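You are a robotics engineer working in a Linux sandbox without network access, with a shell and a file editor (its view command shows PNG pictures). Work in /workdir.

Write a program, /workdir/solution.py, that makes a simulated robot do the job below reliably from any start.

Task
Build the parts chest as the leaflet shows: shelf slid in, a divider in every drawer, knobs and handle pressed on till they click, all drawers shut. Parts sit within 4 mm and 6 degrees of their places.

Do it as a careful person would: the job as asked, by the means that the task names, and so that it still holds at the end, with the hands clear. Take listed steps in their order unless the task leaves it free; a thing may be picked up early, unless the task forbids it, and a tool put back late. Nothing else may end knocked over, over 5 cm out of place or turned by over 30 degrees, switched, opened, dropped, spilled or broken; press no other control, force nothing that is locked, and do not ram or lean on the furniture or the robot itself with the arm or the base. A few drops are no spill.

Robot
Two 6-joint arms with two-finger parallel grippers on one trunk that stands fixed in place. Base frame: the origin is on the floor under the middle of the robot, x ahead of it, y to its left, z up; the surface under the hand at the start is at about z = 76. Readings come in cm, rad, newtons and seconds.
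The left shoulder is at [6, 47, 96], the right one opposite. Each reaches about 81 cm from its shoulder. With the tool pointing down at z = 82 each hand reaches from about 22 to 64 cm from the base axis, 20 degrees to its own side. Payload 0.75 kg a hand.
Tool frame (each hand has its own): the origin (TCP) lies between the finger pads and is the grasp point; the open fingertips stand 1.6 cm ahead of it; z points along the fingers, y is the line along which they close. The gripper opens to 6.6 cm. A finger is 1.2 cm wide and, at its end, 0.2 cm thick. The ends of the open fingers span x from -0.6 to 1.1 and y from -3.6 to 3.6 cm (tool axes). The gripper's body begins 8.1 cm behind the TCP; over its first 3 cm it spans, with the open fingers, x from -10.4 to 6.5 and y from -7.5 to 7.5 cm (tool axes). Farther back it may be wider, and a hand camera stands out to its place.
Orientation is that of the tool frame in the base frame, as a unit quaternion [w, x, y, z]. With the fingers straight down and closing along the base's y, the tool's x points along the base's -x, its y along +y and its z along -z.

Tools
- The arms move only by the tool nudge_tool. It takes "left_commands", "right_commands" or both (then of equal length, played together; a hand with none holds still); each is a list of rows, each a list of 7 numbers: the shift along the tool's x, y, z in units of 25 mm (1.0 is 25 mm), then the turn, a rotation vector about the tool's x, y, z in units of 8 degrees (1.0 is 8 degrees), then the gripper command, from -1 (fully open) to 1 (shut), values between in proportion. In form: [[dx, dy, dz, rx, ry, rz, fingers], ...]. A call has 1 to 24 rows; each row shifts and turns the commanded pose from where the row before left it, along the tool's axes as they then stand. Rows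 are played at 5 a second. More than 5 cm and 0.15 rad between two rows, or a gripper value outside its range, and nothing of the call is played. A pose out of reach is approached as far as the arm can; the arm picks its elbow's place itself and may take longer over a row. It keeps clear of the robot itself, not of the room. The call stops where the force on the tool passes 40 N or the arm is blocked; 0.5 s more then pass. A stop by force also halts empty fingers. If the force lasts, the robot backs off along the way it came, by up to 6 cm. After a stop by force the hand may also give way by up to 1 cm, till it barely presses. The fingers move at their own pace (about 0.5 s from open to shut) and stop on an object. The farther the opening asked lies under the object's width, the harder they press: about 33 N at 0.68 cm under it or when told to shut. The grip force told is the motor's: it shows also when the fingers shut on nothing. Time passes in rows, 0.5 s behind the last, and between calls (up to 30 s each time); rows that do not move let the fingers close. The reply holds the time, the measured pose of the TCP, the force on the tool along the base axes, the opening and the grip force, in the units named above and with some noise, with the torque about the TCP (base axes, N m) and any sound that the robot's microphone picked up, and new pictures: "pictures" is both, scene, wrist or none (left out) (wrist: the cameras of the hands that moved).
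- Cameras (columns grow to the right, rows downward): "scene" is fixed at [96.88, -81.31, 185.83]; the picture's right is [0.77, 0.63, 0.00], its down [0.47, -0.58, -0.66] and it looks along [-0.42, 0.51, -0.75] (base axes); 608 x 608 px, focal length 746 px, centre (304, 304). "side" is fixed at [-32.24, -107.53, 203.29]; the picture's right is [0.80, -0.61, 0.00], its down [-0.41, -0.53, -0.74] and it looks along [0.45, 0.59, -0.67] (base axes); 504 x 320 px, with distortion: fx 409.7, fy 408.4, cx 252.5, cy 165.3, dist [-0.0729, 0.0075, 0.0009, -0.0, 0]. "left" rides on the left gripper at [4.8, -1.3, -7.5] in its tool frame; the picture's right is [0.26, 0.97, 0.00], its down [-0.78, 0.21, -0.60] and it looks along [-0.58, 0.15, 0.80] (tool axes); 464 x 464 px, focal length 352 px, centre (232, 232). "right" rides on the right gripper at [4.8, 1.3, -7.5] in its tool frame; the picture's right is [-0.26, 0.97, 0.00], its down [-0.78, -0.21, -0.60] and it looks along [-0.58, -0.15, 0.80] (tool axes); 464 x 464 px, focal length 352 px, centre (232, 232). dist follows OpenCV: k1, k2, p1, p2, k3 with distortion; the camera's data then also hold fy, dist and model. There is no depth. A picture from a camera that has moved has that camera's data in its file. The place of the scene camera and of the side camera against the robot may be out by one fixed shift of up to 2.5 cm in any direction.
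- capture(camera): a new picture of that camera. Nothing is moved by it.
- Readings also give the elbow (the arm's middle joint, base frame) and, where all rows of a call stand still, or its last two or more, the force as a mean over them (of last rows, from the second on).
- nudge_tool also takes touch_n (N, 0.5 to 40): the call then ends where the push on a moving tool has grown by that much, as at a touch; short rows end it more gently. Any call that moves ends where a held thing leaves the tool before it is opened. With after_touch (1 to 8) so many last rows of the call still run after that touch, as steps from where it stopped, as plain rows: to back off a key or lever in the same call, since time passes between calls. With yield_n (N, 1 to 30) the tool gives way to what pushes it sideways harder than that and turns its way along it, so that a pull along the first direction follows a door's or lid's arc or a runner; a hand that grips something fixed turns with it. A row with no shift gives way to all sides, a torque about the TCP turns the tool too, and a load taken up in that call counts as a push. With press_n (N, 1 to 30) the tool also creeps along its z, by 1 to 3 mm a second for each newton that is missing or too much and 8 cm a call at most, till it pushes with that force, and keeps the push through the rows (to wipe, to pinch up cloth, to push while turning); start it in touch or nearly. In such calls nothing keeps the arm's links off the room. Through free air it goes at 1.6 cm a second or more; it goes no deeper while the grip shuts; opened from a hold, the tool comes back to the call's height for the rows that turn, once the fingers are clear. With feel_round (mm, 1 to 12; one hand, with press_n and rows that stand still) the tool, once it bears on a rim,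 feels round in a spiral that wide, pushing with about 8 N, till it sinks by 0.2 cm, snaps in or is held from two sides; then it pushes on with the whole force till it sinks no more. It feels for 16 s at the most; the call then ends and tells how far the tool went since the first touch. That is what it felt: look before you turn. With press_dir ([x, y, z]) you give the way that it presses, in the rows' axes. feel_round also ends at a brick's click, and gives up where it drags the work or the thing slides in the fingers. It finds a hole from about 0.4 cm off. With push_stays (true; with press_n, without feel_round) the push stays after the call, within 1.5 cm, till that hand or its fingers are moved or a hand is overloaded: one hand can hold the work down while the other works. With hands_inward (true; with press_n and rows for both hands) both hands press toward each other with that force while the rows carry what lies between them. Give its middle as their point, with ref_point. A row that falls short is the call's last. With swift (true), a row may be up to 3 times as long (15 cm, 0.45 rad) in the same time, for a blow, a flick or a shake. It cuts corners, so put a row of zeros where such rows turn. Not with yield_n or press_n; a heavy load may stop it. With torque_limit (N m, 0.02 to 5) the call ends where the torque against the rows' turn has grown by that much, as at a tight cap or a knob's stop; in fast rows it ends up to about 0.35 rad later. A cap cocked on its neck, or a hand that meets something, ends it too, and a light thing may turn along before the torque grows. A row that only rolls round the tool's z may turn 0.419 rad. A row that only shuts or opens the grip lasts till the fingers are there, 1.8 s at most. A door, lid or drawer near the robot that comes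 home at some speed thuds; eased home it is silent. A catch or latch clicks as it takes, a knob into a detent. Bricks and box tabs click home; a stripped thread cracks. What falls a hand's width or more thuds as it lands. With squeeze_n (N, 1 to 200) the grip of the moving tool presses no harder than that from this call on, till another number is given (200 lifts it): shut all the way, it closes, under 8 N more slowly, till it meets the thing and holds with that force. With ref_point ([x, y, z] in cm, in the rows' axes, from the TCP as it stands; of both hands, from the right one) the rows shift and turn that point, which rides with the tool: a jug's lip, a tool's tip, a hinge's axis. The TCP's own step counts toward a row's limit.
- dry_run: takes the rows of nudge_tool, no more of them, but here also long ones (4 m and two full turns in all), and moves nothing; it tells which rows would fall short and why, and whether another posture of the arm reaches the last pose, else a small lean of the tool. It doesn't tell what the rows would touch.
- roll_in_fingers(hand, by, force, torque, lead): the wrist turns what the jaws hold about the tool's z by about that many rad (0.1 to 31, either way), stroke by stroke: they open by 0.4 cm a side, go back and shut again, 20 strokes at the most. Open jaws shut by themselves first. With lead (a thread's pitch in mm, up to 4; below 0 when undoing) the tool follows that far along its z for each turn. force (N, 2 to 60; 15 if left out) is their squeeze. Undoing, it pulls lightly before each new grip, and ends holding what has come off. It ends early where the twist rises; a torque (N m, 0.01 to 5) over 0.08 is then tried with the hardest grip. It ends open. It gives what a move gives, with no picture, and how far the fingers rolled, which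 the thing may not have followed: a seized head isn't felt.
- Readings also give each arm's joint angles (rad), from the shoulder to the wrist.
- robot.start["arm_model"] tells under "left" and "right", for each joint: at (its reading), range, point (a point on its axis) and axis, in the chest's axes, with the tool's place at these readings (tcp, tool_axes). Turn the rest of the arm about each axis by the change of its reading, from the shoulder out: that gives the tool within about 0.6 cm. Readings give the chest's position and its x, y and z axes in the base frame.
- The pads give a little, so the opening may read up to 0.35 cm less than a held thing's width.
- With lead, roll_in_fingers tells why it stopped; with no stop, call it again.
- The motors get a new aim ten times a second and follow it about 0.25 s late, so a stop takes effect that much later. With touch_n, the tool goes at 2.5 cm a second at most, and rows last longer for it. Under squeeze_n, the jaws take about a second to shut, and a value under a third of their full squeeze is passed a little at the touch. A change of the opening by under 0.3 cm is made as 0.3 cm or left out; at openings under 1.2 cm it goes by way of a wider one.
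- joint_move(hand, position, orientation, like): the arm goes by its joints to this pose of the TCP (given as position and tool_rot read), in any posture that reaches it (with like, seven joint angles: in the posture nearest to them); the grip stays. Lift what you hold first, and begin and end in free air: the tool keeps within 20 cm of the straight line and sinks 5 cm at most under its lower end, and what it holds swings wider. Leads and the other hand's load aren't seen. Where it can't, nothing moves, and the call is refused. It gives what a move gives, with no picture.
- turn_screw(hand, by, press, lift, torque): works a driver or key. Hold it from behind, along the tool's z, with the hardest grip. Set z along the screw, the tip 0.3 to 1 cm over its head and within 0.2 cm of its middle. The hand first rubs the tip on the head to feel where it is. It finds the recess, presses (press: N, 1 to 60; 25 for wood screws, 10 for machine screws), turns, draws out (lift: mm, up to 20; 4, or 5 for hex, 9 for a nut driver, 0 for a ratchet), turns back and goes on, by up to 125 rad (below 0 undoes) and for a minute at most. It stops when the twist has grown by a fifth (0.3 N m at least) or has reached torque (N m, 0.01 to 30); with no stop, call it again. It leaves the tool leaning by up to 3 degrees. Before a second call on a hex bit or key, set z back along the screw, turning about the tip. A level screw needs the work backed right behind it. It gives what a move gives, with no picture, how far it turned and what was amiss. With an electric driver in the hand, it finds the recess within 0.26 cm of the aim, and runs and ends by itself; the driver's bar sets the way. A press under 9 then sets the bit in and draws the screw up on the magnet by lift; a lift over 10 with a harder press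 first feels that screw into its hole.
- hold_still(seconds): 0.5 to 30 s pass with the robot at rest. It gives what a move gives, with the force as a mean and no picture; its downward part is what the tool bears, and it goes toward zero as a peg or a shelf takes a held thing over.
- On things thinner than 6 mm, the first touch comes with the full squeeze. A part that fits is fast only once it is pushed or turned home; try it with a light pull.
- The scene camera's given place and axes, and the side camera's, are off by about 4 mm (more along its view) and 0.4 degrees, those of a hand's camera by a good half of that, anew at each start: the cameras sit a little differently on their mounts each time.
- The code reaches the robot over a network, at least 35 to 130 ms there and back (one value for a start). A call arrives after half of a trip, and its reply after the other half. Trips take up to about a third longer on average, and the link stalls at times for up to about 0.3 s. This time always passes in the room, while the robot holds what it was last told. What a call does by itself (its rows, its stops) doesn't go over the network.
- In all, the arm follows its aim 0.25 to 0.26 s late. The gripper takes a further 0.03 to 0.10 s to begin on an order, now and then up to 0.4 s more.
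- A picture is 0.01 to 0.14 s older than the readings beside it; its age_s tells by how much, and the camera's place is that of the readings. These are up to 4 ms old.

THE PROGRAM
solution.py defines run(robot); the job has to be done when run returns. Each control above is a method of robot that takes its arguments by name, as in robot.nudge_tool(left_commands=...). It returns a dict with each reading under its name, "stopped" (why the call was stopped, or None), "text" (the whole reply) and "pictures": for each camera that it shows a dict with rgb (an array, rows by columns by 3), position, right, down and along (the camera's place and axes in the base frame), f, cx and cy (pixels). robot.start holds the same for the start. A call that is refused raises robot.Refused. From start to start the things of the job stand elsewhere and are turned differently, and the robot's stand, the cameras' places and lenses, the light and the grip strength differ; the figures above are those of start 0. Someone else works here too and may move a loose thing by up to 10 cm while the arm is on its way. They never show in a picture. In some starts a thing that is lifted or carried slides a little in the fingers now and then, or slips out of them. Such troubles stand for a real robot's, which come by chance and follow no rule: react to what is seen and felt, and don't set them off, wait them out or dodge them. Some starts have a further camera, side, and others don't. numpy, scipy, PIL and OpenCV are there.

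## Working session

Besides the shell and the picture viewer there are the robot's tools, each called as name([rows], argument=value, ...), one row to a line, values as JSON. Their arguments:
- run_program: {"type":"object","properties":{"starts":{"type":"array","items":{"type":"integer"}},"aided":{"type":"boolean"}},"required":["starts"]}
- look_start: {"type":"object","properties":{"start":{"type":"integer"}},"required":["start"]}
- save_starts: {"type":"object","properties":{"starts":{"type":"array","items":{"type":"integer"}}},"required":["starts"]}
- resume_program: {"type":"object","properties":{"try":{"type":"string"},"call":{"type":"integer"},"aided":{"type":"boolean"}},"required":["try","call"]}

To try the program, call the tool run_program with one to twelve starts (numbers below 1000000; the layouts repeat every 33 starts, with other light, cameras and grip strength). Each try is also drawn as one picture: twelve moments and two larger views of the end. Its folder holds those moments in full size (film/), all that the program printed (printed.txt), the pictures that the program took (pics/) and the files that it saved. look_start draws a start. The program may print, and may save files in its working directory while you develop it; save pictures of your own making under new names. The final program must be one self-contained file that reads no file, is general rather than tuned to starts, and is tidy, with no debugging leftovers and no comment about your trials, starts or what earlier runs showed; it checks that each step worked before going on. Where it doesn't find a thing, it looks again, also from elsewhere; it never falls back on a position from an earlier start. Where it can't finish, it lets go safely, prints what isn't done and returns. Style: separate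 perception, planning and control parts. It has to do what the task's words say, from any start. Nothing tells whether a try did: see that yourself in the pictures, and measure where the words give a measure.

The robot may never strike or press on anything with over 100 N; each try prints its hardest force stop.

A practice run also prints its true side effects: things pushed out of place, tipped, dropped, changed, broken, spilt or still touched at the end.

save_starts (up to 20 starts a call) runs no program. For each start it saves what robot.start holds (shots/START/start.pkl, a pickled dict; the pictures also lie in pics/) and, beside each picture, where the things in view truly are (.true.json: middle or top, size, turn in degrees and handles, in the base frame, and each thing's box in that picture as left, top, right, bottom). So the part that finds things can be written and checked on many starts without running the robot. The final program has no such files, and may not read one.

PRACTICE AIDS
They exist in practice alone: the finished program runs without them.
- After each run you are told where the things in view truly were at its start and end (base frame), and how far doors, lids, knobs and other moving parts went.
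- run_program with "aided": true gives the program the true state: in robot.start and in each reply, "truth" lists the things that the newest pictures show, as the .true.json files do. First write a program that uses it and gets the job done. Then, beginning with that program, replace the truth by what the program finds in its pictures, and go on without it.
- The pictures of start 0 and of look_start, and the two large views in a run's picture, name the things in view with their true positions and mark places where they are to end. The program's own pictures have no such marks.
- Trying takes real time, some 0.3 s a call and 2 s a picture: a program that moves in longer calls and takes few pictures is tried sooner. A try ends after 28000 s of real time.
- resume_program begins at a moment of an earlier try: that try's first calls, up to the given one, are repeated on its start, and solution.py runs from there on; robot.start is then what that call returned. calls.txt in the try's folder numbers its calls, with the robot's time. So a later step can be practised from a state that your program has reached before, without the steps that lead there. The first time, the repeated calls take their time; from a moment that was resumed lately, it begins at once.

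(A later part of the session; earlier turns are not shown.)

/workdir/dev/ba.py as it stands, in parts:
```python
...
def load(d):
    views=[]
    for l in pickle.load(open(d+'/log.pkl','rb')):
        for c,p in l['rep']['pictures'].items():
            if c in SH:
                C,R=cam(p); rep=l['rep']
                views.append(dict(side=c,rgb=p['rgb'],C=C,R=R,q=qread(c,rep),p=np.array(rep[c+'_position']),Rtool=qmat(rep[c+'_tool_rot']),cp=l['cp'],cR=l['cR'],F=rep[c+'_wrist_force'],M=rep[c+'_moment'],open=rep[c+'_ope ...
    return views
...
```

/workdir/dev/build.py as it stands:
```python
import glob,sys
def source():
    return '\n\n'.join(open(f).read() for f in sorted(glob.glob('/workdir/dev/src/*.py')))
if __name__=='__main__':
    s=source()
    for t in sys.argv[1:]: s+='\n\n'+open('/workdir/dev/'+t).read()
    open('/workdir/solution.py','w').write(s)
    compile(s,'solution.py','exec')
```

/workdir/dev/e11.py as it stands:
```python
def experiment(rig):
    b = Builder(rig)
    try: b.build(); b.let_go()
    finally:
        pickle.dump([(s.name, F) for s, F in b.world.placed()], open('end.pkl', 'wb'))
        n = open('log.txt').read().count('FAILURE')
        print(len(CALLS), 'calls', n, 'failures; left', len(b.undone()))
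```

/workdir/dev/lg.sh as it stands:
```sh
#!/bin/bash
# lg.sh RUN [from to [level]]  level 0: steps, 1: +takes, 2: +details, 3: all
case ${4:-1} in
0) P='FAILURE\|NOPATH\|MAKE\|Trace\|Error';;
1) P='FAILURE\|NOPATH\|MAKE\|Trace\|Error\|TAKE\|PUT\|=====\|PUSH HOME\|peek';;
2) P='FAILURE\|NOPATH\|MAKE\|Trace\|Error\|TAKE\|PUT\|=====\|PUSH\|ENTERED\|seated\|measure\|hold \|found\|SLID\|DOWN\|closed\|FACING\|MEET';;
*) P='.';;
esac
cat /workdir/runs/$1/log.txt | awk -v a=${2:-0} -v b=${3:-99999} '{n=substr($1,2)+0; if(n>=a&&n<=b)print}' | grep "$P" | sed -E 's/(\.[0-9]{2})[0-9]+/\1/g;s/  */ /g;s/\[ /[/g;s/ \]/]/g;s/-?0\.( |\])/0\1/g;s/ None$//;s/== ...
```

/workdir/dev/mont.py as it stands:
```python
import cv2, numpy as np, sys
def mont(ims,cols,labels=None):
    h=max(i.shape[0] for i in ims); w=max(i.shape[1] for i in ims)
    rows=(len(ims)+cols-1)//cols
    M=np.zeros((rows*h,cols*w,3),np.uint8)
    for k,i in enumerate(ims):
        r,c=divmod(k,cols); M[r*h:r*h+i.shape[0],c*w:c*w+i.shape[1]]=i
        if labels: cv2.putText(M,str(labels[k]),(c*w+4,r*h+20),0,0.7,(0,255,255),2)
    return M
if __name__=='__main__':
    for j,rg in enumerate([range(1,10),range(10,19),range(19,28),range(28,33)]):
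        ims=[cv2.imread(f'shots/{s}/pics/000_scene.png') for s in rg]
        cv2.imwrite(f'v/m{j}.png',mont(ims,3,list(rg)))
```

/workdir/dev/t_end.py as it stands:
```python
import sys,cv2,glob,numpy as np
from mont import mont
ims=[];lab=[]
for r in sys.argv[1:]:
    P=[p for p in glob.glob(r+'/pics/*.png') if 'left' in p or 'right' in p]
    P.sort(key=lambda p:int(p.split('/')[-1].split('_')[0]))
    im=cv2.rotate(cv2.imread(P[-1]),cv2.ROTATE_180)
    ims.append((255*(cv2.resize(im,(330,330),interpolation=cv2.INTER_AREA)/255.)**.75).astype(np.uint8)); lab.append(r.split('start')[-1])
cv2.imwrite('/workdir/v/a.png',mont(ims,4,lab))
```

View /workdir/v/a.png

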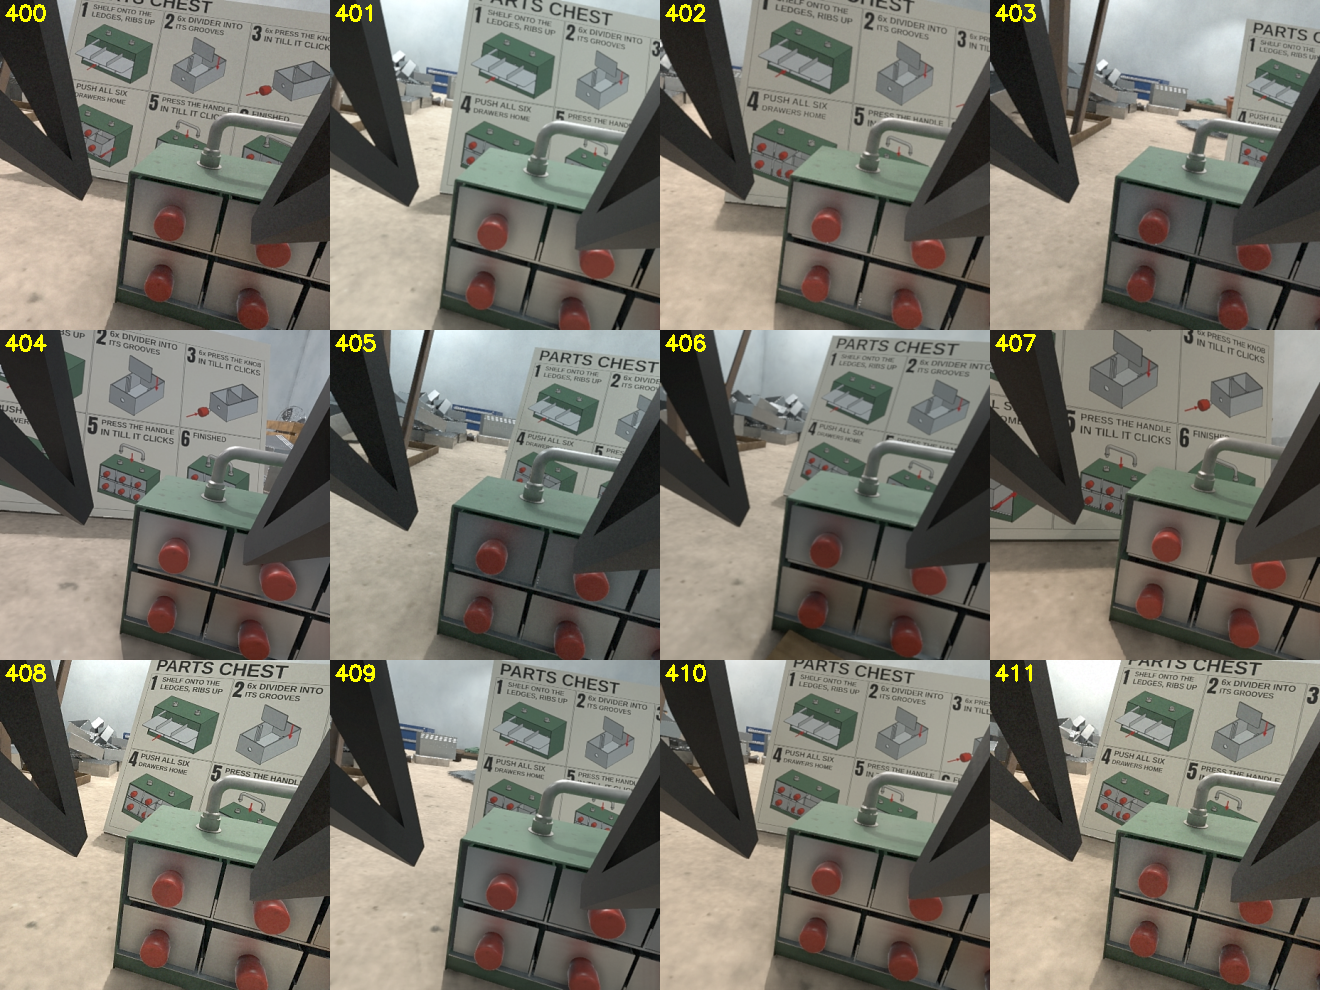

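```bash
cd /workdir/dev; grep -v "nudge_tool$" /workdir/runs/034_start408/calls.txt | head; grep -c "" /workdir/runs/034_start408/calls.txt; for s in 400 401 402 403 404 405 406 407 409 410 411; do grep -v "nudge_tool$" /workdir/runs/034_start$s/calls.txt | head -4 | sed "s/^/$s: /" | cut -c1-160; done; cat /workdir/runs/034_start400/pics/1[0-9][0-9]_left.json | head -c 600
```

```text
1516
{"position": [29.07, 13.14, 88.67], "right": [0.2991, 0.9255, 0.2324], "down": [0.1817, -0.2943, 0.9383], "along": [0.9367, -0.2385, -0.2562], "f": 352.2, "cx": 232.0, "cy": 232.0, "age_s": 0.031}{"position": [29.08, 13.02, 88.7], "right": [0.2998, 0.9257, 0.2307], "down": [0.1803, -0.2924, 0.9392], "along": [0.9368, -0.2399, -0.2546], "f": 352.2, "cx": 232.0, "cy": 232.0, "age_s": 0.028}{"position": [29.1, 12.96, 88.69], "right": [0.3003, 0.9255, 0.2308], "down": [0.1793, -0.2924, 0.9394], "along": [0.9369, -0.2406, -0.2538], "f": 352.2, "cx": 232.0, "cy": 232.0, "age_s": 0.034}{"position": [
```

```bash
cd /workdir/dev; cat > t_div.py <<'E'
import sys,cv2,glob,json,numpy as np
from mont import mont
ims=[];lab=[]
for r in sys.argv[1:]:
    P=sorted(glob.glob(r+'/pics/*_left.json'),key=lambda p:int(p.split('/')[-1].split('_')[0]))
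    N=[int(p.split('/')[-1].split('_')[0]) for p in P]; J=[json.load(open(p)) for p in P]
    pick=[]
    for k in range(len(P)-3,0,-1):
        ps=np.array([J[k+i]['position'] for i in range(3)])
        if np.ptp(ps[:,:2],axis=0).max()<4 and ps[1,2]<ps[0,2]-.5 and ps[2,2]<ps[0,2] and N[k+2]-N[k]<16 and ps[0,2]<92 and (ps[0,1]>17 or ps[0,0]>40) and (not pick or N[pick[-1]]-N[k]>22): pick.append(k)
    for k in pick[:8][::-1]:
        im=cv2.rotate(cv2.imread(P[k+2][:-4]+'png'),cv2.ROTATE_180)
        ims.append(cv2.resize(im[100:420,70:390],(200,200),interpolation=cv2.INTER_AREA)); lab.append(f'{r[-3:]} {N[k+2]}')
cv2.imwrite('/workdir/v/a.png',mont(ims,8,lab))
E
python3 t_div.py /workdir/runs/034_start400 /workdir/runs/034_start411
```

```text
(no output)
```

View /workdir/v/a.png

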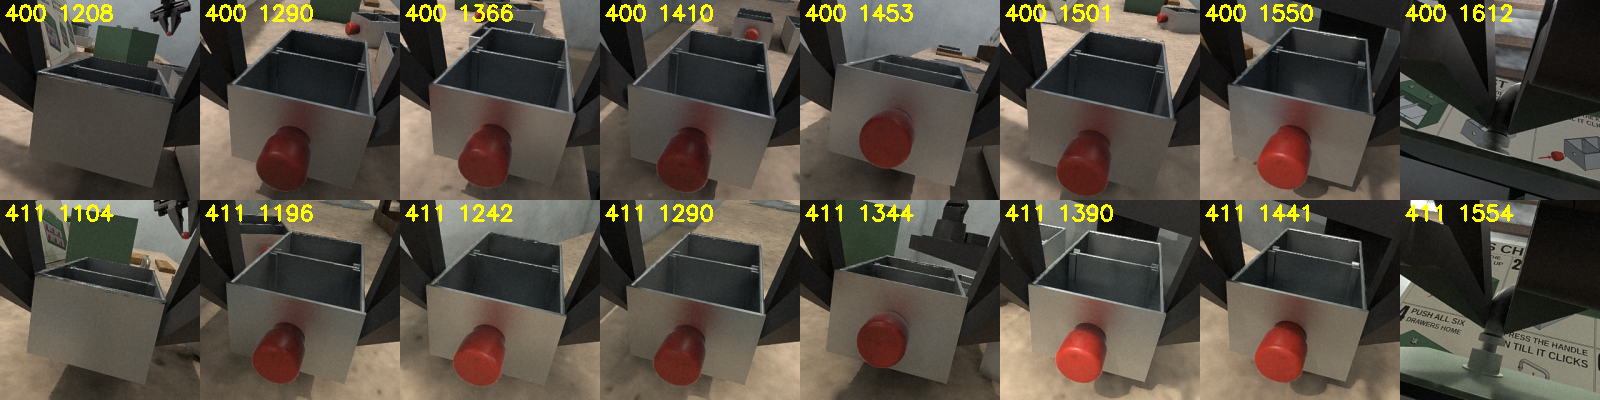

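```bash
cd /workdir/dev
python3 build.py devtail.py e11.py
```

```text
(no output)
```

run_program(starts=[412,413,414,415,416,417,418,419,420,421,422,423], aided=true)

```text
start 412: the program ran to its end; ended at 2246 s after 1483 calls; force stops 0; side effects: none; picture: runs/035_start412/film.png
truly, at the start (base frame, cm): chest case middle [55.6, 2.2, 81.3], turned -103.0 degrees; ribbed shelf middle [72.1, -19.8, 77.9], turned 174.0 degrees; small steel drawer middle [43.2, 41.4, 77.8], turned -72.0 degrees; drawer divider middle [54.8, -13.8, 78.4], turned -95.0 degrees; small steel drawer middle [45.9, 32.7, 77.8], turned -89.0 degrees; drawer divider middle [54.5, -17.0, 78.4], turned -95.0 degrees; small steel drawer middle [46.2, 23.4, 77.8], turned -88.0 degrees; drawer divider middle [54.2, -20.1, 78.4], turned -95.0 degrees; small steel drawer middle [67.4, 43.4, 77.8], turned -92.0 degrees; drawer divider middle [53.9, -23.3, 78.4], turned -95.0 degrees; small steel drawer middle [57.2, 35.0, 77.8], turned -100.0 degrees; drawer divider middle [53.6, -26.5, 78.4], turned -95.0 degrees; small steel drawer middle [57.4, 19.4, 77.8], turned -96.0 degrees; drawer divider middle [53.3, -29.7, 78.4], turned -95.0 degrees; red knob middle [56.4, -40.1, 76.8], turned -102.0 degrees; red knob middle [45.7, 1.6, 76.9], turned -56.0 degrees
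truly, at the end (base frame, cm): chest case middle [55.0, 7.6, 81.3], turned -88.0 degrees; ribbed shelf middle [55.1, 7.5, 82.2], turned 92.0 degrees; small steel drawer middle [55.1, 7.7, 79.2], turned -88.0 degrees; drawer divider middle [55.2, 13.0, 83.5], turned 2.0 degrees; small steel drawer middle [55.1, 7.6, 83.5], turned -88.0 degrees; drawer divider middle [55.4, 7.7, 79.2], turned -178.0 degrees; small steel drawer middle [54.8, 13.2, 79.2], turned -87.0 degrees; drawer divider middle [55.5, 2.1, 79.2], turned 1.0 degrees; small steel drawer middle [54.9, 13.0, 83.5], turned -88.0 degrees; drawer divider middle [55.3, 7.6, 83.5], turned 2.0 degrees; small steel drawer middle [55.3, 2.1, 79.2], turned -88.0 degrees; small steel drawer middle [55.3, 2.0, 83.5], turned -88.0 degrees; drawer divider middle [55.1, 13.3, 79.2], turned -178.0 degrees; red knob middle [50.7, 1.9, 79.2], turned 92.0 degrees; red knob middle [50.3, 12.8, 83.5], turned -88.0 degrees; red knob middle [50.5, 7.5, 79.2], turned 92.0 degrees
1483 calls 0 failures; left 0

start 413: the program ran to its end; ended at 2952 s after 1781 calls; force stops 0; side effects: none; picture: runs/035_start413/film.png
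truly, at the start (base frame, cm): chest case middle [53.1, -6.0, 81.3], turned 100.0 degrees; ribbed shelf middle [67.4, -30.9, 77.8], turned -106.0 degrees; small steel drawer middle [44.4, 29.8, 77.8], turned -79.0 degrees; drawer divider middle [52.2, -25.5, 78.4], turned -90.0 degrees; small steel drawer middle [44.2, 21.2, 77.8], turned -89.0 degrees; drawer divider middle [52.2, -28.7, 78.4], turned -90.0 degrees; small steel drawer middle [44.1, 11.2, 77.8], turned -118.0 degrees; drawer divider middle [52.2, -31.9, 78.4], turned -90.0 degrees; small steel drawer middle [57.8, 31.9, 77.8], turned -68.0 degrees; drawer divider middle [52.2, -35.1, 78.4], turned -90.0 degrees; small steel drawer middle [59.8, 22.9, 77.8], turned -84.0 degrees; drawer divider middle [52.2, -38.3, 78.4], turned -90.0 degrees; small steel drawer middle [59.5, 14.6, 77.8], turned -81.0 degrees; drawer divider middle [52.2, -41.5, 78.4], turned -90.0 degrees; red knob middle [58.0, -20.8, 76.8], turned 176.0 degrees; red knob middle [47.0, -27.6, 76.8], turned -122.0 degrees
truly, at the end (base frame, cm): chest case middle [54.1, -2.3, 81.3], turned -102.0 degrees; ribbed shelf middle [54.2, -2.4, 82.2], turned 78.0 degrees; small steel drawer middle [54.1, -2.4, 83.5], turned -102.0 degrees; drawer divider middle [53.3, -7.9, 83.5], turned -12.0 degrees; small steel drawer middle [55.3, 3.3, 79.2], turned -102.0 degrees; drawer divider middle [53.3, -8.0, 79.2], turned -13.0 degrees; small steel drawer middle [55.3, 3.1, 83.5], turned -102.0 degrees; drawer divider middle [54.5, -2.2, 79.2], turned -12.0 degrees; small steel drawer middle [54.2, -2.2, 79.2], turned -102.0 degrees; drawer divider middle [54.5, -2.5, 83.5], turned -12.0 degrees; small steel drawer middle [53.0, -7.8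, 79.2], turned -102.0 degrees; drawer divider middle [55.7, 3.3, 79.2], turned 168.0 degrees; small steel drawer middle [53.0, -7.8, 83.5], turned -102.0 degrees; drawer divider middle [55.6, 3.0, 83.5], turned -12.0 degrees; red knob middle [50.8, 4.3, 79.2], turned -102.0 degrees; red knob middle [50.8, 4.1, 83.5], turned -102.0 degrees
1781 calls 4 failures; left 0

start 414: the program ran to its end; ended at 3773 s after 1856 calls; force stops 0; side effects: none; picture: runs/035_start414/film.png
truly, at the start (base frame, cm): chest case middle [50.7, 6.1, 81.3], turned 94.0 degrees; ribbed shelf middle [68.1, -33.1, 77.9], turned 93.0 degrees; small steel drawer middle [45.3, 44.3, 77.8], turned -102.0 degrees; drawer divider middle [52.6, -13.8, 78.4], turned -88.0 degrees; small steel drawer middle [42.1, 34.2, 77.8], turned -86.0 degrees; drawer divider middle [52.7, -17.0, 78.4], turned -88.0 degrees; small steel drawer middle [41.8, 21.1, 77.8], turned -75.0 degrees; drawer divider middle [52.8, -20.2, 78.4], turned -88.0 degrees; small steel drawer middle [70.9, 42.3, 77.8], turned -114.0 degrees; drawer divider middle [52.9, -23.4, 78.4], turned -88.0 degrees; small steel drawer middle [56.5, 29.8, 77.8], turned -89.0 degrees; drawer divider middle [53.0, -26.6, 78.4], turned -88.0 degrees; small steel drawer middle [52.5, 19.6, 77.8], turned -92.0 degrees; drawer divider middle [53.2, -29.8, 78.4], turned -88.0 degrees; red knob middle [58.6, 6.8, 76.8], turned -81.0 degrees; red knob middle [48.9, -39.3, 76.9], turned 4.0 degrees
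truly, at the end (base frame, cm): chest case middle [53.5, 3.8, 81.3], turned -79.0 degrees; ribbed shelf middle [53.5, 3.7, 82.2], turned 100.0 degrees; small steel drawer middle [49.5, 52.0, 77.8], turned 29.0 degrees; drawer divider middle [45.8, -8.2, 77.8], turned -29.0 degrees; small steel drawer middle [42.6, 20.0, 77.8], turned 125.0 degrees; drawer divider middle [41.5, 46.4, 77.8], turned 90.0 degrees; small steel drawer middle [41.6, 46.1, 77.8], turned 0.0 degrees; drawer divider middle [49.3, 52.3, 77.8], turned -61.0 degrees; small steel drawer middle [45.6, -8.1, 77.8], turned -119.0 degrees; drawer divider middle [39.4, 60.4, 77.8], turned 88.0 degrees; small steel drawer middle [39.5, 60.1, 77.8], turned -1.0 degrees; drawer divider middle [53.4, 36.3, 77.8], turned 90.0 degrees; small steel drawer middle [53.4, 36.1, 77.8], turned 0.0 degrees; drawer divider middle [42.4, 19.9, 79.5], turned 35.0 degrees; red knob middle [58.7, 6.8, 76.8], turned -82.0 degrees; red knob middle [39.4, 55.4, 77.8], turned -1.0 degrees
1856 calls 17 failures; left 10

start 415: the program ran to its end; ended at 2414 s after 1506 calls; force stops 0; side effects: none; picture: runs/035_start415/film.png
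truly, at the start (base frame, cm): chest case middle [56.3, 4.3, 81.3], turned -114.0 degrees; ribbed shelf middle [70.8, -24.8, 77.8], turned 138.0 degrees; small steel drawer middle [42.2, 43.3, 77.8], turned -88.0 degrees; drawer divider middle [54.7, -12.7, 78.4], turned -98.0 degrees; small steel drawer middle [47.1, 31.4, 77.8], turned -98.0 degrees; drawer divider middle [54.2, -15.9, 78.4], turned -98.0 degrees; small steel drawer middle [41.8, 16.1, 77.8], turned -76.0 degrees; drawer divider middle [53.8, -19.1, 78.4], turned -98.0 degrees; small steel drawer middle [53.3, 40.2, 77.8], turned -85.0 degrees; drawer divider middle [53.3, -22.2, 78.4], turned -98.0 degrees; small steel drawer middle [58.9, 30.8, 77.8], turned -80.0 degrees; drawer divider middle [52.9, -25.4, 78.4], turned -98.0 degrees; small steel drawer middle [55.1, 20.0, 77.8], turned -87.0 degrees; drawer divider middle [52.4, -28.6, 78.4], turned -98.0 degrees; red knob middle [46.1, -45.3, 76.8], turned -89.0 degrees; red knob middle [37.8, -24.5, 76.8], turned -127.0 degrees
truly, at the end (base frame, cm): chest case middle [49.6, 4.5, 81.3], turned -91.0 degrees; ribbed shelf middle [49.6, 4.5, 82.2], turned 89.0 degrees; small steel drawer middle [49.6, -1.1, 83.5], turned -91.0 degrees; drawer divider middle [49.9, 4.6, 83.5], turned -1.0 degrees; small steel drawer middle [49.7, 10.2, 79.2], turned -91.0 degrees; drawer divider middle [49.9, -1.1, 83.5], turned -1.0 degrees; small steel drawer middle [49.7, 10.2, 83.5], turned -91.0 degrees; drawer divider middle [49.9, 4.7, 79.2], turned 0.0 degrees; small steel drawer middle [49.6, 4.6, 79.2], turned -91.0 degrees; drawer divider middle [49.9, -1.1, 79.2], turned 179.0 degrees; small steel drawer middle [49.6, -1.1, 79.2], turned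 -91.0 degrees; drawer divider middle [50.0, 10.3, 79.2], turned -1.0 degrees; small steel drawer middle [49.6, 4.6, 83.5], turned -91.0 degrees; drawer divider middle [50.0, 10.2, 83.5], turned 180.0 degrees; red knob middle [45.0, 4.7, 79.2], turned 89.0 degrees; red knob middle [45.1, 10.3, 79.2], turned 89.0 degrees
1506 calls 2 failures; left 0

start 416: the program ran to its end; ended at 2269 s after 1498 calls; force stops 0; side effects: none; picture: runs/035_start416/film.png
truly, at the start (base frame, cm): chest case middle [52.3, -23.3, 81.3], turned 89.0 degrees; ribbed shelf middle [63.1, -46.1, 78.3], turned -97.0 degrees; small steel drawer middle [46.6, 24.2, 77.8], turned -85.0 degrees; drawer divider middle [53.1, -36.2, 78.4], turned -99.0 degrees; small steel drawer middle [41.6, 11.0, 77.8], turned -91.0 degrees; drawer divider middle [52.6, -39.3, 78.4], turned -99.0 degrees; small steel drawer middle [46.2, 3.6, 77.8], turned -93.0 degrees; drawer divider middle [52.1, -42.5, 78.4], turned -99.0 degrees; small steel drawer middle [70.7, 21.7, 77.8], turned -114.0 degrees; drawer divider middle [51.6, -45.6, 78.4], turned -99.0 degrees; small steel drawer middle [56.8, 15.9, 77.8], turned -73.0 degrees; drawer divider middle [51.1, -48.8, 78.4], turned -99.0 degrees; small steel drawer middle [57.4, 4.1, 77.8], turned -108.0 degrees; drawer divider middle [50.5, -52.0, 78.4], turned -99.0 degrees; red knob middle [50.2, -63.9, 76.8], turned -106.0 degrees; red knob middle [43.1, -27.4, 76.8], turned 157.0 degrees
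truly, at the end (base frame, cm): chest case middle [45.2, 5.8, 81.3], turned -83.0 degrees; ribbed shelf middle [45.3, 5.7, 82.2], turned -84.0 degrees; small steel drawer middle [44.6, 11.1, 83.5], turned -84.0 degrees; drawer divider middle [45.5, 5.6, 83.5], turned 7.0 degrees; small steel drawer middle [44.6, 11.4, 79.2], turned -83.0 degrees; drawer divider middle [46.1, 0.3, 79.2], turned 6.0 degrees; small steel drawer middle [45.9, 0.1, 83.5], turned -83.0 degrees; drawer divider middle [45.6, 5.9, 79.2], turned 7.0 degrees; small steel drawer middle [45.3, 5.6, 83.5], turned -84.0 degrees; drawer divider middle [46.2, 0.1, 83.5], turned 6.0 degrees; small steel drawer middle [45.3, 5.8, 79.2], turned -84.0 degrees; drawer divider middle [45.0, 11.1, 83.5], turned 6.0 degrees; small steel drawer middle [45.8, 0.2, 79.2], turned -84.0 degrees; drawer divider middle [44.9, 11.4, 79.2], turned 7.0 degrees; red knob middle [41.3, -0.4, 83.5], turned -84.0 degrees; red knob middle [41.3, -0.2, 79.2], turned -84.0 degrees
1498 calls 0 failures; left 0

start 417: the program ran to its end; ended at 2929 s after 2007 calls; force stops 0; side effects: none; picture: runs/035_start417/film.png
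truly, at the start (base frame, cm): chest case middle [59.7, 8.1, 81.3], turned -10.0 degrees; ribbed shelf middle [76.9, -28.9, 77.7], turned -111.0 degrees; small steel drawer middle [51.3, 38.2, 77.8], turned -83.0 degrees; drawer divider middle [55.3, -18.8, 78.4], turned -75.0 degrees; small steel drawer middle [53.1, 29.4, 77.8], turned -93.0 degrees; drawer divider middle [56.1, -21.9, 78.4], turned -75.0 degrees; small steel drawer middle [47.4, 19.4, 77.8], turned -110.0 degrees; drawer divider middle [56.9, -24.9, 78.4], turned -75.0 degrees; small steel drawer middle [63.2, 37.8, 77.8], turned -70.0 degrees; drawer divider middle [57.8, -28.0, 78.4], turned -75.0 degrees; small steel drawer middle [64.8, 28.0, 77.8], turned -96.0 degrees; drawer divider middle [58.6, -31.1, 78.4], turned -75.0 degrees; small steel drawer middle [62.4, 19.3, 77.8], turned -78.0 degrees; drawer divider middle [59.5, -34.2, 78.4], turned -75.0 degrees; red knob middle [54.1, -8.3, 76.8], turned 164.0 degrees; red knob middle [59.5, -3.9, 76.8], turned -110.0 degrees
truly, at the end (base frame, cm): chest case middle [56.2, 5.3, 81.3], turned -85.0 degrees; ribbed shelf middle [56.3, 5.4, 82.2], turned -85.0 degrees; small steel drawer middle [55.8, 11.0, 83.5], turned -85.0 degrees; drawer divider middle [56.6, 5.4, 83.5], turned 5.0 degrees; small steel drawer middle [56.7, -0.2, 79.2], turned -86.0 degrees; drawer divider middle [57.0, 0.0, 83.5], turned 5.0 degrees; small steel drawer middle [55.8, 11.0, 79.2], turned -85.0 degrees; drawer divider middle [56.6, 5.5, 79.2], turned 5.0 degrees; small steel drawer middle [56.3, 5.4, 79.2], turned -85.0 degrees; drawer divider middle [56.1, 11.0, 83.5], turned 5.0 degrees; small steel drawer middle [56.7, -0.1, 83.5], turned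 -85.0 degrees; drawer divider middle [57.0, -0.2, 79.2], turned 4.0 degrees; small steel drawer middle [56.3, 5.5, 83.5], turned -85.0 degrees; drawer divider middle [56.1, 11.0, 79.2], turned -175.0 degrees; red knob middle [52.1, -0.6, 79.2], turned 94.0 degrees; red knob middle [52.2, -0.5, 83.5], turned 95.0 degrees
2007 calls 1 failures; left 0

start 418: the program ran to its end; ended at 2279 s after 1489 calls; force stops 0; side effects: none; picture: runs/035_start418/film.png
truly, at the start (base frame, cm): chest case middle [55.6, -6.9, 81.3], turned 5.0 degrees; ribbed shelf middle [67.4, -56.3, 78.0], turned 84.0 degrees; small steel drawer middle [42.1, 23.0, 77.8], turned -67.0 degrees; drawer divider middle [51.5, -30.8, 78.4], turned -91.0 degrees; small steel drawer middle [42.6, 9.9, 77.8], turned -89.0 degrees; drawer divider middle [51.4, -34.0, 78.4], turned -91.0 degrees; small steel drawer middle [45.1, 2.8, 77.8], turned -93.0 degrees; drawer divider middle [51.4, -37.2, 78.4], turned -91.0 degrees; small steel drawer middle [65.7, 23.0, 77.8], turned -67.0 degrees; drawer divider middle [51.3, -40.4, 78.4], turned -91.0 degrees; small steel drawer middle [63.9, 10.7, 77.8], turned -87.0 degrees; drawer divider middle [51.3, -43.6, 78.4], turned -91.0 degrees; small steel drawer middle [60.8, 3.1, 77.8], turned -94.0 degrees; drawer divider middle [51.2, -46.8, 78.4], turned -91.0 degrees; red knob middle [58.9, -59.5, 76.8], turned 80.0 degrees; red knob middle [42.3, -60.0, 76.9], turned -48.0 degrees
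truly, at the end (base frame, cm): chest case middle [49.4, 5.7, 81.3], turned -89.0 degrees; ribbed shelf middle [49.5, 5.6, 82.2], turned 91.0 degrees; small steel drawer middle [49.5, 5.7, 83.5], turned -89.0 degrees; drawer divider middle [49.8, 5.8, 79.2], turned 2.0 degrees; small steel drawer middle [49.4, 11.1, 83.5], turned -89.0 degrees; drawer divider middle [49.6, 11.2, 79.2], turned 1.0 degrees; small steel drawer middle [49.5, 0.1, 83.5], turned -89.0 degrees; drawer divider middle [49.8, 0.1, 79.2], turned 0.0 degrees; small steel drawer middle [49.5, 0.1, 79.2], turned -90.0 degrees; drawer divider middle [49.9, 0.1, 83.5], turned 1.0 degrees; small steel drawer middle [49.5, 5.8, 79.2], turned -89.0 degrees; drawer divider middle [49.7, 11.0, 83.5], turned 1.0 degrees; small steel drawer middle [49.3, 11.3, 79.2], turned -88.0 degrees; drawer divider middle [49.7, 5.6, 83.5], turned 1.0 degrees; red knob middle [44.9, 5.6, 83.5], turned -89.0 degrees; red knob middle [44.9, 0.0, 83.5], turned -89.0 degrees
1489 calls 0 failures; left 0

start 419: the program ran to its end; ended at 2239 s after 1514 calls; force stops 0; side effects: none; picture: runs/035_start419/film.png
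truly, at the start (base frame, cm): chest case middle [57.2, -4.6, 81.3], turned 77.0 degrees; ribbed shelf middle [66.5, -35.0, 78.3], turned -100.0 degrees; small steel drawer middle [47.9, 29.1, 77.8], turned -99.0 degrees; drawer divider middle [53.5, -27.2, 78.4], turned -89.0 degrees; small steel drawer middle [45.6, 21.2, 77.8], turned -93.0 degrees; drawer divider middle [53.5, -30.4, 78.4], turned -89.0 degrees; small steel drawer middle [41.3, 7.9, 77.8], turned -94.0 degrees; drawer divider middle [53.6, -33.6, 78.4], turned -89.0 degrees; small steel drawer middle [60.0, 32.4, 77.8], turned -86.0 degrees; drawer divider middle [53.7, -36.8, 78.4], turned -89.0 degrees; small steel drawer middle [61.2, 23.9, 77.8], turned -89.0 degrees; drawer divider middle [53.7, -40.0, 78.4], turned -89.0 degrees; small steel drawer middle [60.0, 12.0, 77.8], turned -124.0 degrees; drawer divider middle [53.8, -43.2, 78.4], turned -89.0 degrees; red knob middle [37.4, -30.2, 76.8], turned 171.0 degrees; red knob middle [64.0, -21.5, 76.8], turned 147.0 degrees
truly, at the end (base frame, cm): chest case middle [52.7, 6.1, 81.3], turned -92.0 degrees; ribbed shelf middle [52.7, 6.0, 82.2], turned -92.0 degrees; small steel drawer middle [52.8, 6.1, 79.2], turned -92.0 degrees; drawer divider middle [53.0, 6.1, 79.2], turned -2.0 degrees; small steel drawer middle [52.9, 11.5, 83.5], turned -92.0 degrees; drawer divider middle [53.0, 6.0, 83.5], turned -2.0 degrees; small steel drawer middle [52.6, 0.5, 83.5], turned -92.0 degrees; drawer divider middle [53.2, 11.6, 83.5], turned -2.0 degrees; small steel drawer middle [52.7, 6.0, 83.5], turned -92.0 degrees; drawer divider middle [53.2, 11.8, 79.2], turned -1.0 degrees; small steel drawer middle [52.6, 0.6, 79.2], turned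 -92.0 degrees; drawer divider middle [52.9, 0.5, 79.2], turned -2.0 degrees; small steel drawer middle [52.9, 11.7, 79.2], turned -92.0 degrees; drawer divider middle [52.9, 0.5, 83.5], turned -2.0 degrees; red knob middle [48.3, 11.9, 79.2], turned 88.0 degrees; red knob middle [48.1, 6.2, 83.5], turned 88.0 degrees
1514 calls 0 failures; left 0

start 420: the program ran to its end; ended at 2292 s after 1490 calls; force stops 0; side effects: none; picture: runs/035_start420/film.png
truly, at the start (base frame, cm): chest case middle [52.7, -14.3, 81.3], turned 92.0 degrees; ribbed shelf middle [72.5, -44.0, 77.8], turned 144.0 degrees; small steel drawer middle [44.7, 22.8, 77.8], turned -54.0 degrees; drawer divider middle [54.1, -32.7, 78.4], turned -98.0 degrees; small steel drawer middle [43.0, 12.1, 77.8], turned -97.0 degrees; drawer divider middle [53.6, -35.9, 78.4], turned -98.0 degrees; small steel drawer middle [47.2, 0.2, 77.8], turned -101.0 degrees; drawer divider middle [53.2, -39.0, 78.4], turned -98.0 degrees; small steel drawer middle [59.4, 23.6, 77.8], turned -118.0 degrees; drawer divider middle [52.8, -42.2, 78.4], turned -98.0 degrees; small steel drawer middle [57.1, 12.5, 77.8], turned -71.0 degrees; drawer divider middle [52.3, -45.4, 78.4], turned -98.0 degrees; small steel drawer middle [58.2, 2.8, 77.8], turned -79.0 degrees; drawer divider middle [51.9, -48.5, 78.4], turned -98.0 degrees; red knob middle [54.3, -59.3, 76.8], turned 102.0 degrees; red knob middle [36.8, -53.2, 76.8], turned 172.0 degrees
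truly, at the end (base frame, cm): chest case middle [49.0, 1.5, 81.3], turned -104.0 degrees; ribbed shelf middle [48.9, 1.4, 82.2], turned 76.0 degrees; small steel drawer middle [49.0, 1.5, 83.5], turned -104.0 degrees; drawer divider middle [47.9, -4.1, 79.2], turned -15.0 degrees; small steel drawer middle [47.6, -3.9, 83.5], turned -104.0 degrees; drawer divider middle [50.7, 6.8, 83.5], turned -13.0 degrees; small steel drawer middle [49.0, 1.5, 79.2], turned -104.0 degrees; drawer divider middle [50.7, 6.7, 79.2], turned -14.0 degrees; small steel drawer middle [50.4, 6.9, 79.2], turned -104.0 degrees; drawer divider middle [49.3, 1.4, 83.5], turned 166.0 degrees; small steel drawer middle [50.4, 6.9, 83.5], turned -104.0 degrees; drawer divider middle [47.9, -4.0, 83.5], turned -14.0 degrees; small steel drawer middle [47.6, -4.0, 79.2], turned -105.0 degrees; drawer divider middle [49.3, 1.3, 79.2], turned -14.0 degrees; red knob middle [45.9, 8.0, 79.2], turned 76.0 degrees; red knob middle [44.6, 2.6, 83.5], turned 76.0 degrees
1490 calls 1 failures; left 0

start 421: the program ran to its end; ended at 2448 s after 1652 calls; force stops 0; side effects: none; picture: runs/035_start421/film.png
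truly, at the start (base frame, cm): chest case middle [53.6, -3.4, 81.3], turned 65.0 degrees; ribbed shelf middle [64.8, -37.1, 78.3], turned -83.0 degrees; small steel drawer middle [47.1, 31.1, 77.8], turned -109.0 degrees; drawer divider middle [50.3, -22.8, 78.4], turned -85.0 degrees; small steel drawer middle [43.3, 21.1, 77.8], turned -93.0 degrees; drawer divider middle [50.6, -25.9, 78.4], turned -85.0 degrees; small steel drawer middle [46.3, 10.9, 77.8], turned -90.0 degrees; drawer divider middle [50.8, -29.1, 78.4], turned -85.0 degrees; small steel drawer middle [61.1, 34.8, 77.8], turned -111.0 degrees; drawer divider middle [51.1, -32.3, 78.4], turned -85.0 degrees; small steel drawer middle [54.0, 19.8, 77.8], turned -89.0 degrees; drawer divider middle [51.4, -35.5, 78.4], turned -85.0 degrees; small steel drawer middle [57.5, 11.4, 77.8], turned -95.0 degrees; drawer divider middle [51.6, -38.7, 78.4], turned -85.0 degrees; red knob middle [38.1, -38.5, 76.8], turned -125.0 degrees; red knob middle [39.1, 5.7, 76.8], turned -110.0 degrees
truly, at the end (base frame, cm): chest case middle [52.7, 1.1, 81.3], turned -107.0 degrees; ribbed shelf middle [52.7, 1.1, 82.2], turned -106.0 degrees; small steel drawer middle [52.8, 1.2, 79.2], turned -107.0 degrees; drawer divider middle [54.7, 6.5, 79.2], turned -16.0 degrees; small steel drawer middle [51.2, -4.3, 83.5], turned -107.0 degrees; drawer divider middle [54.7, 6.3, 83.5], turned -16.0 degrees; small steel drawer middle [51.1, -4.4, 79.2], turned -107.0 degrees; drawer divider middle [53.1, 1.1, 79.2], turned -16.0 degrees; small steel drawer middle [54.4, 6.4, 83.5], turned -107.0 degrees; drawer divider middle [53.1, 1.0, 83.5], turned -17.0 degrees; small steel drawer middle [52.8, 1.1, 83.5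], turned -107.0 degrees; drawer divider middle [51.5, -4.5, 79.2], turned -17.0 degrees; small steel drawer middle [54.4, 6.5, 79.2], turned -107.0 degrees; red knob middle [46.7, -3.0, 83.5], turned 73.0 degrees; red knob middle [49.9, 7.7, 83.5], turned 73.0 degrees; red knob middle [50.0, 7.9, 79.2], turned 73.0 degrees
1652 calls 1 failures; left 0

start 422: the program ran to its end; ended at 2468 s after 1644 calls; force stops 0; side effects: none; picture: runs/035_start422/film.png
truly, at the start (base frame, cm): chest case middle [55.4, -14.9, 81.3], turned -98.0 degrees; ribbed shelf middle [63.0, -45.0, 78.3], turned -90.0 degrees; small steel drawer middle [45.0, 25.1, 77.8], turned -59.0 degrees; drawer divider middle [50.7, -39.2, 78.4], turned -80.0 degrees; small steel drawer middle [44.3, 13.5, 77.8], turned -77.0 degrees; drawer divider middle [51.3, -42.4, 78.4], turned -80.0 degrees; small steel drawer middle [41.9, -1.1, 77.8], turned -88.0 degrees; drawer divider middle [51.8, -45.5, 78.4], turned -80.0 degrees; small steel drawer middle [63.7, 24.2, 77.8], turned -103.0 degrees; drawer divider middle [52.4, -48.7, 78.4], turned -80.0 degrees; small steel drawer middle [56.4, 13.2, 77.8], turned -92.0 degrees; drawer divider middle [52.9, -51.8, 78.4], turned -80.0 degrees; small steel drawer middle [54.8, 2.4, 77.8], turned -94.0 degrees; drawer divider middle [53.5, -55.0, 78.4], turned -80.0 degrees; red knob middle [42.1, -24.9, 76.8], turned 102.0 degrees; red knob middle [37.9, -53.9, 76.8], turned -152.0 degrees
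truly, at the end (base frame, cm): chest case middle [46.0, 6.1, 81.3], turned -94.0 degrees; ribbed shelf middle [46.0, 6.0, 82.2], turned -94.0 degrees; small steel drawer middle [46.0, 6.1, 83.5], turned -94.0 degrees; drawer divider middle [46.4, 6.0, 79.2], turned -4.0 degrees; small steel drawer middle [45.7, 0.4, 79.2], turned -94.0 degrees; drawer divider middle [46.7, 11.6, 83.5], turned -4.0 degrees; small steel drawer middle [45.7, 0.4, 83.5], turned -94.0 degrees; drawer divider middle [46.0, 0.3, 79.2], turned -4.0 degrees; small steel drawer middle [46.4, 11.7, 79.2], turned -94.0 degrees; drawer divider middle [45.9, 0.4, 83.5], turned -4.0 degrees; small steel drawer middle [46.4, 11.6, 83.5], turned -94.0 degrees; drawer divider middle [46.7, 11.8, 79.2], turned -4.0 degrees; small steel drawer middle [46.0, 6.0, 79.2], turned -94.0 degrees; drawer divider middle [46.3, 6.0, 83.5], turned 176.0 degrees; red knob middle [41.8, 12.0, 83.5], turned 86.0 degrees; red knob middle [41.8, 12.0, 79.2], turned 86.0 degrees
1644 calls 1 failures; left 0

start 423: the program ran to its end; ended at 2684 s after 1647 calls; force stops 0; side effects: none; picture: runs/035_start423/film.png
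truly, at the start (base frame, cm): chest case middle [52.7, -6.8, 81.3], turned -94.0 degrees; ribbed shelf middle [68.4, -29.1, 77.9], turned -97.0 degrees; small steel drawer middle [46.8, 34.8, 77.8], turned -89.0 degrees; drawer divider middle [52.5, -20.6, 78.4], turned -96.0 degrees; small steel drawer middle [47.8, 26.2, 77.8], turned -81.0 degrees; drawer divider middle [52.2, -23.8, 78.4], turned -96.0 degrees; small steel drawer middle [41.5, 17.1, 77.8], turned -79.0 degrees; drawer divider middle [51.9, -26.9, 78.4], turned -96.0 degrees; small steel drawer middle [64.3, 37.8, 77.8], turned -55.0 degrees; drawer divider middle [51.5, -30.1, 78.4], turned -96.0 degrees; small steel drawer middle [59.8, 26.5, 77.8], turned -91.0 degrees; drawer divider middle [51.2, -33.3, 78.4], turned -96.0 degrees; small steel drawer middle [59.0, 14.8, 77.8], turned -67.0 degrees; drawer divider middle [50.9, -36.5, 78.4], turned -96.0 degrees; red knob middle [37.6, -33.5, 76.8], turned 148.0 degrees; red knob middle [41.7, -43.5, 76.9], turned -123.0 degrees
truly, at the end (base frame, cm): chest case middle [52.3, -10.4, 81.3], turned -131.0 degrees; ribbed shelf middle [52.3, -10.4, 82.2], turned -131.0 degrees; small steel drawer middle [52.4, -10.4, 83.5], turned -131.0 degrees; drawer divider middle [52.5, -10.7, 79.2], turned 140.0 degrees; small steel drawer middle [56.0, -6.2, 79.2], turned -130.0 degrees; drawer divider middle [48.9, -14.8, 79.2], turned 138.0 degrees; small steel drawer middle [55.9, -6.3, 83.5], turned -131.0 degrees; drawer divider middle [48.9, -14.9, 83.5], turned 139.0 degrees; small steel drawer middle [48.7, -14.6, 79.2], turned -132.0 degrees; drawer divider middle [52.6, -10.6, 83.5], turned 139.0 degrees; small steel drawer middle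 [48.7, -14.7, 83.5], turned -131.0 degrees; drawer divider middle [56.3, -6.3, 79.2], turned 140.0 degrees; small steel drawer middle [52.3, -10.5, 79.2], turned -131.0 degrees; drawer divider middle [56.2, -6.5, 83.5], turned 139.0 degrees; red knob middle [48.9, -7.4, 83.5], turned 49.0 degrees; red knob middle [52.5, -3.2, 79.2], turned 50.0 degrees
1647 calls 3 failures; left 0
```

```bash
cd /workdir/dev
W=150 ./lg.sh 035_start414 0 99999 0 | sed 's/ cpu.*//'
```

```text
22 MAKE ROOM for case drawer
41 MAKE ROOM for case knob
63 MAKE WAY drawer
106 MAKE WAY handle
121 FAILURE stopped in row 5 (left hand): the held thing left the tool; the commanded pose is now the measured one fit_shelf>shift>shift>carry>put>tra
258 MAKE ROOM for drawer knob
850 FAILURE the drawer is not seen where it was fit_knob>sight>vet
869 FAILURE the drawer is not where it was regroup>put_down>put>measure
1033 FAILURE the drawer is not seen where it was fit_knob>sight>vet
1114 FAILURE the drawer is not seen where it was fit_knob>sight>vet
1134 FAILURE the drawer is not where it was regroup>put_down>put>measure
1278 FAILURE the drawer is not seen where it was fit_knob>sight>vet
1298 FAILURE the drawer is not where it was regroup>put_down>put>measure
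1357 FAILURE the drawer is not seen where it was fit_knob>sight>vet
1378 FAILURE the drawer is not where it was regroup>put_down>put>measure
1547 FAILURE the drawer is not seen where it was fit_knob>sight>vet
1567 FAILURE the drawer is not where it was regroup>put_down>put>measure
1632 FAILURE the drawer is not seen where it was fit_knob>sight>vet
1713 FAILURE the drawer is not seen where it was fit_knob>sight>vet
1731 FAILURE the drawer is not where it was regroup>put_down>put>measure
1833 FAILURE the drawer is not seen where it was fit_knob>sight>vet
1853 FAILURE the drawer is not where it was regroup>put_down>put>measure
```

```bash
cd /workdir/dev; W=130 ./lg.sh 035_start414 815 900 3 | grep -v "confirm\|steer\|sag" | sed 's/ cpu.*//' | head -60; cat fv2.py | head -30
```

```text
819 measure knob [54.06 -38.02 76.86 81.59 0.05] [-0.05 -0.03 0.06 0 0.04 -0.63] 1.0 36
823 at grip [0.03 0.02 -0.06 0.05 -0.09 -0.03]
824 closed 1.52
827 hold knob [-0.09 0 0.08 0.1 -1.98 -0.87] 1.0 32 1
827 MEET [41.55 8. 85. 75. 0] [0 0 0 -45. 0 0]
831 TAKE drawer left [2.6 0 1.4] 180 42 0.0 [42.89 23.94 76. -147.89 0]
832 measure drawer [42.85 23.92 76. -147.68 0.16] [0.06 0 0 -0.04 0.16 0.2] 0.65 91
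837 measure drawer [42.86 23.91 75.97 -147.76 0.08] [-0.01 0.01 -0.03 0.03 0.07 -0.07] 0.61 92
840 at grip [0.01 0.07 0.08 -0.23 -0.01 0]
841 closed 5.11
843 hold drawer [0.41 -0.12 -0.84 0.08 -12.22 0.72] 0.81 64 2
848 hold drawer [0.24 0.03 -0.05 -0.07 -0.29 0.43] 0.84 65 5
850 sighting knob left [0 0 0 0 0 0] 0.0 0
850 sighting drawer left [0 -0.01 0 0.01 0.01 0.27] 0.84 65
850 sighting knob right [-0.01 0.01 0.02 0.05 -1.62 0.13] 1.0 32
850 sighting drawer right [-0.02 0.83 1.81 -1.2 1.25 0.21] 0.6 53
850 trust [0.95 0.99 0.69] 47.3
850 FAILURE the drawer is not seen where it was fit_knob>sight>vet
852 PUT knob [37.55 -12. 76.8 0 0]
855 hold knob [-0.05 0 0.06 0.04 -1.58 -0.21] 1.0 32 1
859 measure knob [37.58 -12.02 76.85 -0.85 0] [0.04 0.01 0.05 0 0 -1.1] 0.96 37
859 PUT drawer [43.55 24. 76. -150 0]
865 hold drawer [-0.8 0.04 -0.04 -0.07 -0.2 0.25] 0.9 65 5
869 measure drawer [43.13 23.69 75.97 -150.26 0.02] [0.55 0.09 -0.03 0.01 -0.02 -0.37] 0.56 83
869 FAILURE the drawer is not where it was regroup>put_down>put>measure
892 found case [53.53 3.8 76. 10.45 0] [1.92 -0.06 0.12 -0.12 0.02 11.92]
892 drawers [(array([43.16, 23.64, 75.9 , 29.92, 2.49]), 0.82, 243), (array([43.14, 23.67, 75.92, 30 , 1.75]), 0.81, 245), (array(
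892 found drawer [43.01 23.69 76. -150.3 0] [0.65 0.03 0 0 0 -0.4]
892 handles [(array([54.12, 36.42, 76.62, 0.58, 93.5]), 0.64, 130)]
from lib import *
# fv2.py run cols size tag@calls ... : whole pictures
D,arms,V=load_run('/workdir/runs/'+sys.argv[1]); ims=[];lab=[];seen=set()
for a in sys.argv[4:]:
    t,c=a.split('@'); C=list(eval('np.r_['+c+']'))
    for tag,k,pl in D['fits']:
        v=V[tag][k]
        if tag in t.split(',') and v.call in C and v.at not in seen:
            seen.add(v.at); pl=[(SHAPES[n],f) for n,f in pl]
            ims.append(cv2.resize(flip(draw(v,pl,1,.7)),(int(sys.argv[3]),)*2,interpolation=cv2.INTER_AREA)); lab.append(f'{tag}{v.call}{v.arm.side[0]}')
cv2.imwrite('/workdir/v/a.png',mont(ims,int(sys.argv[2]),lab))
```

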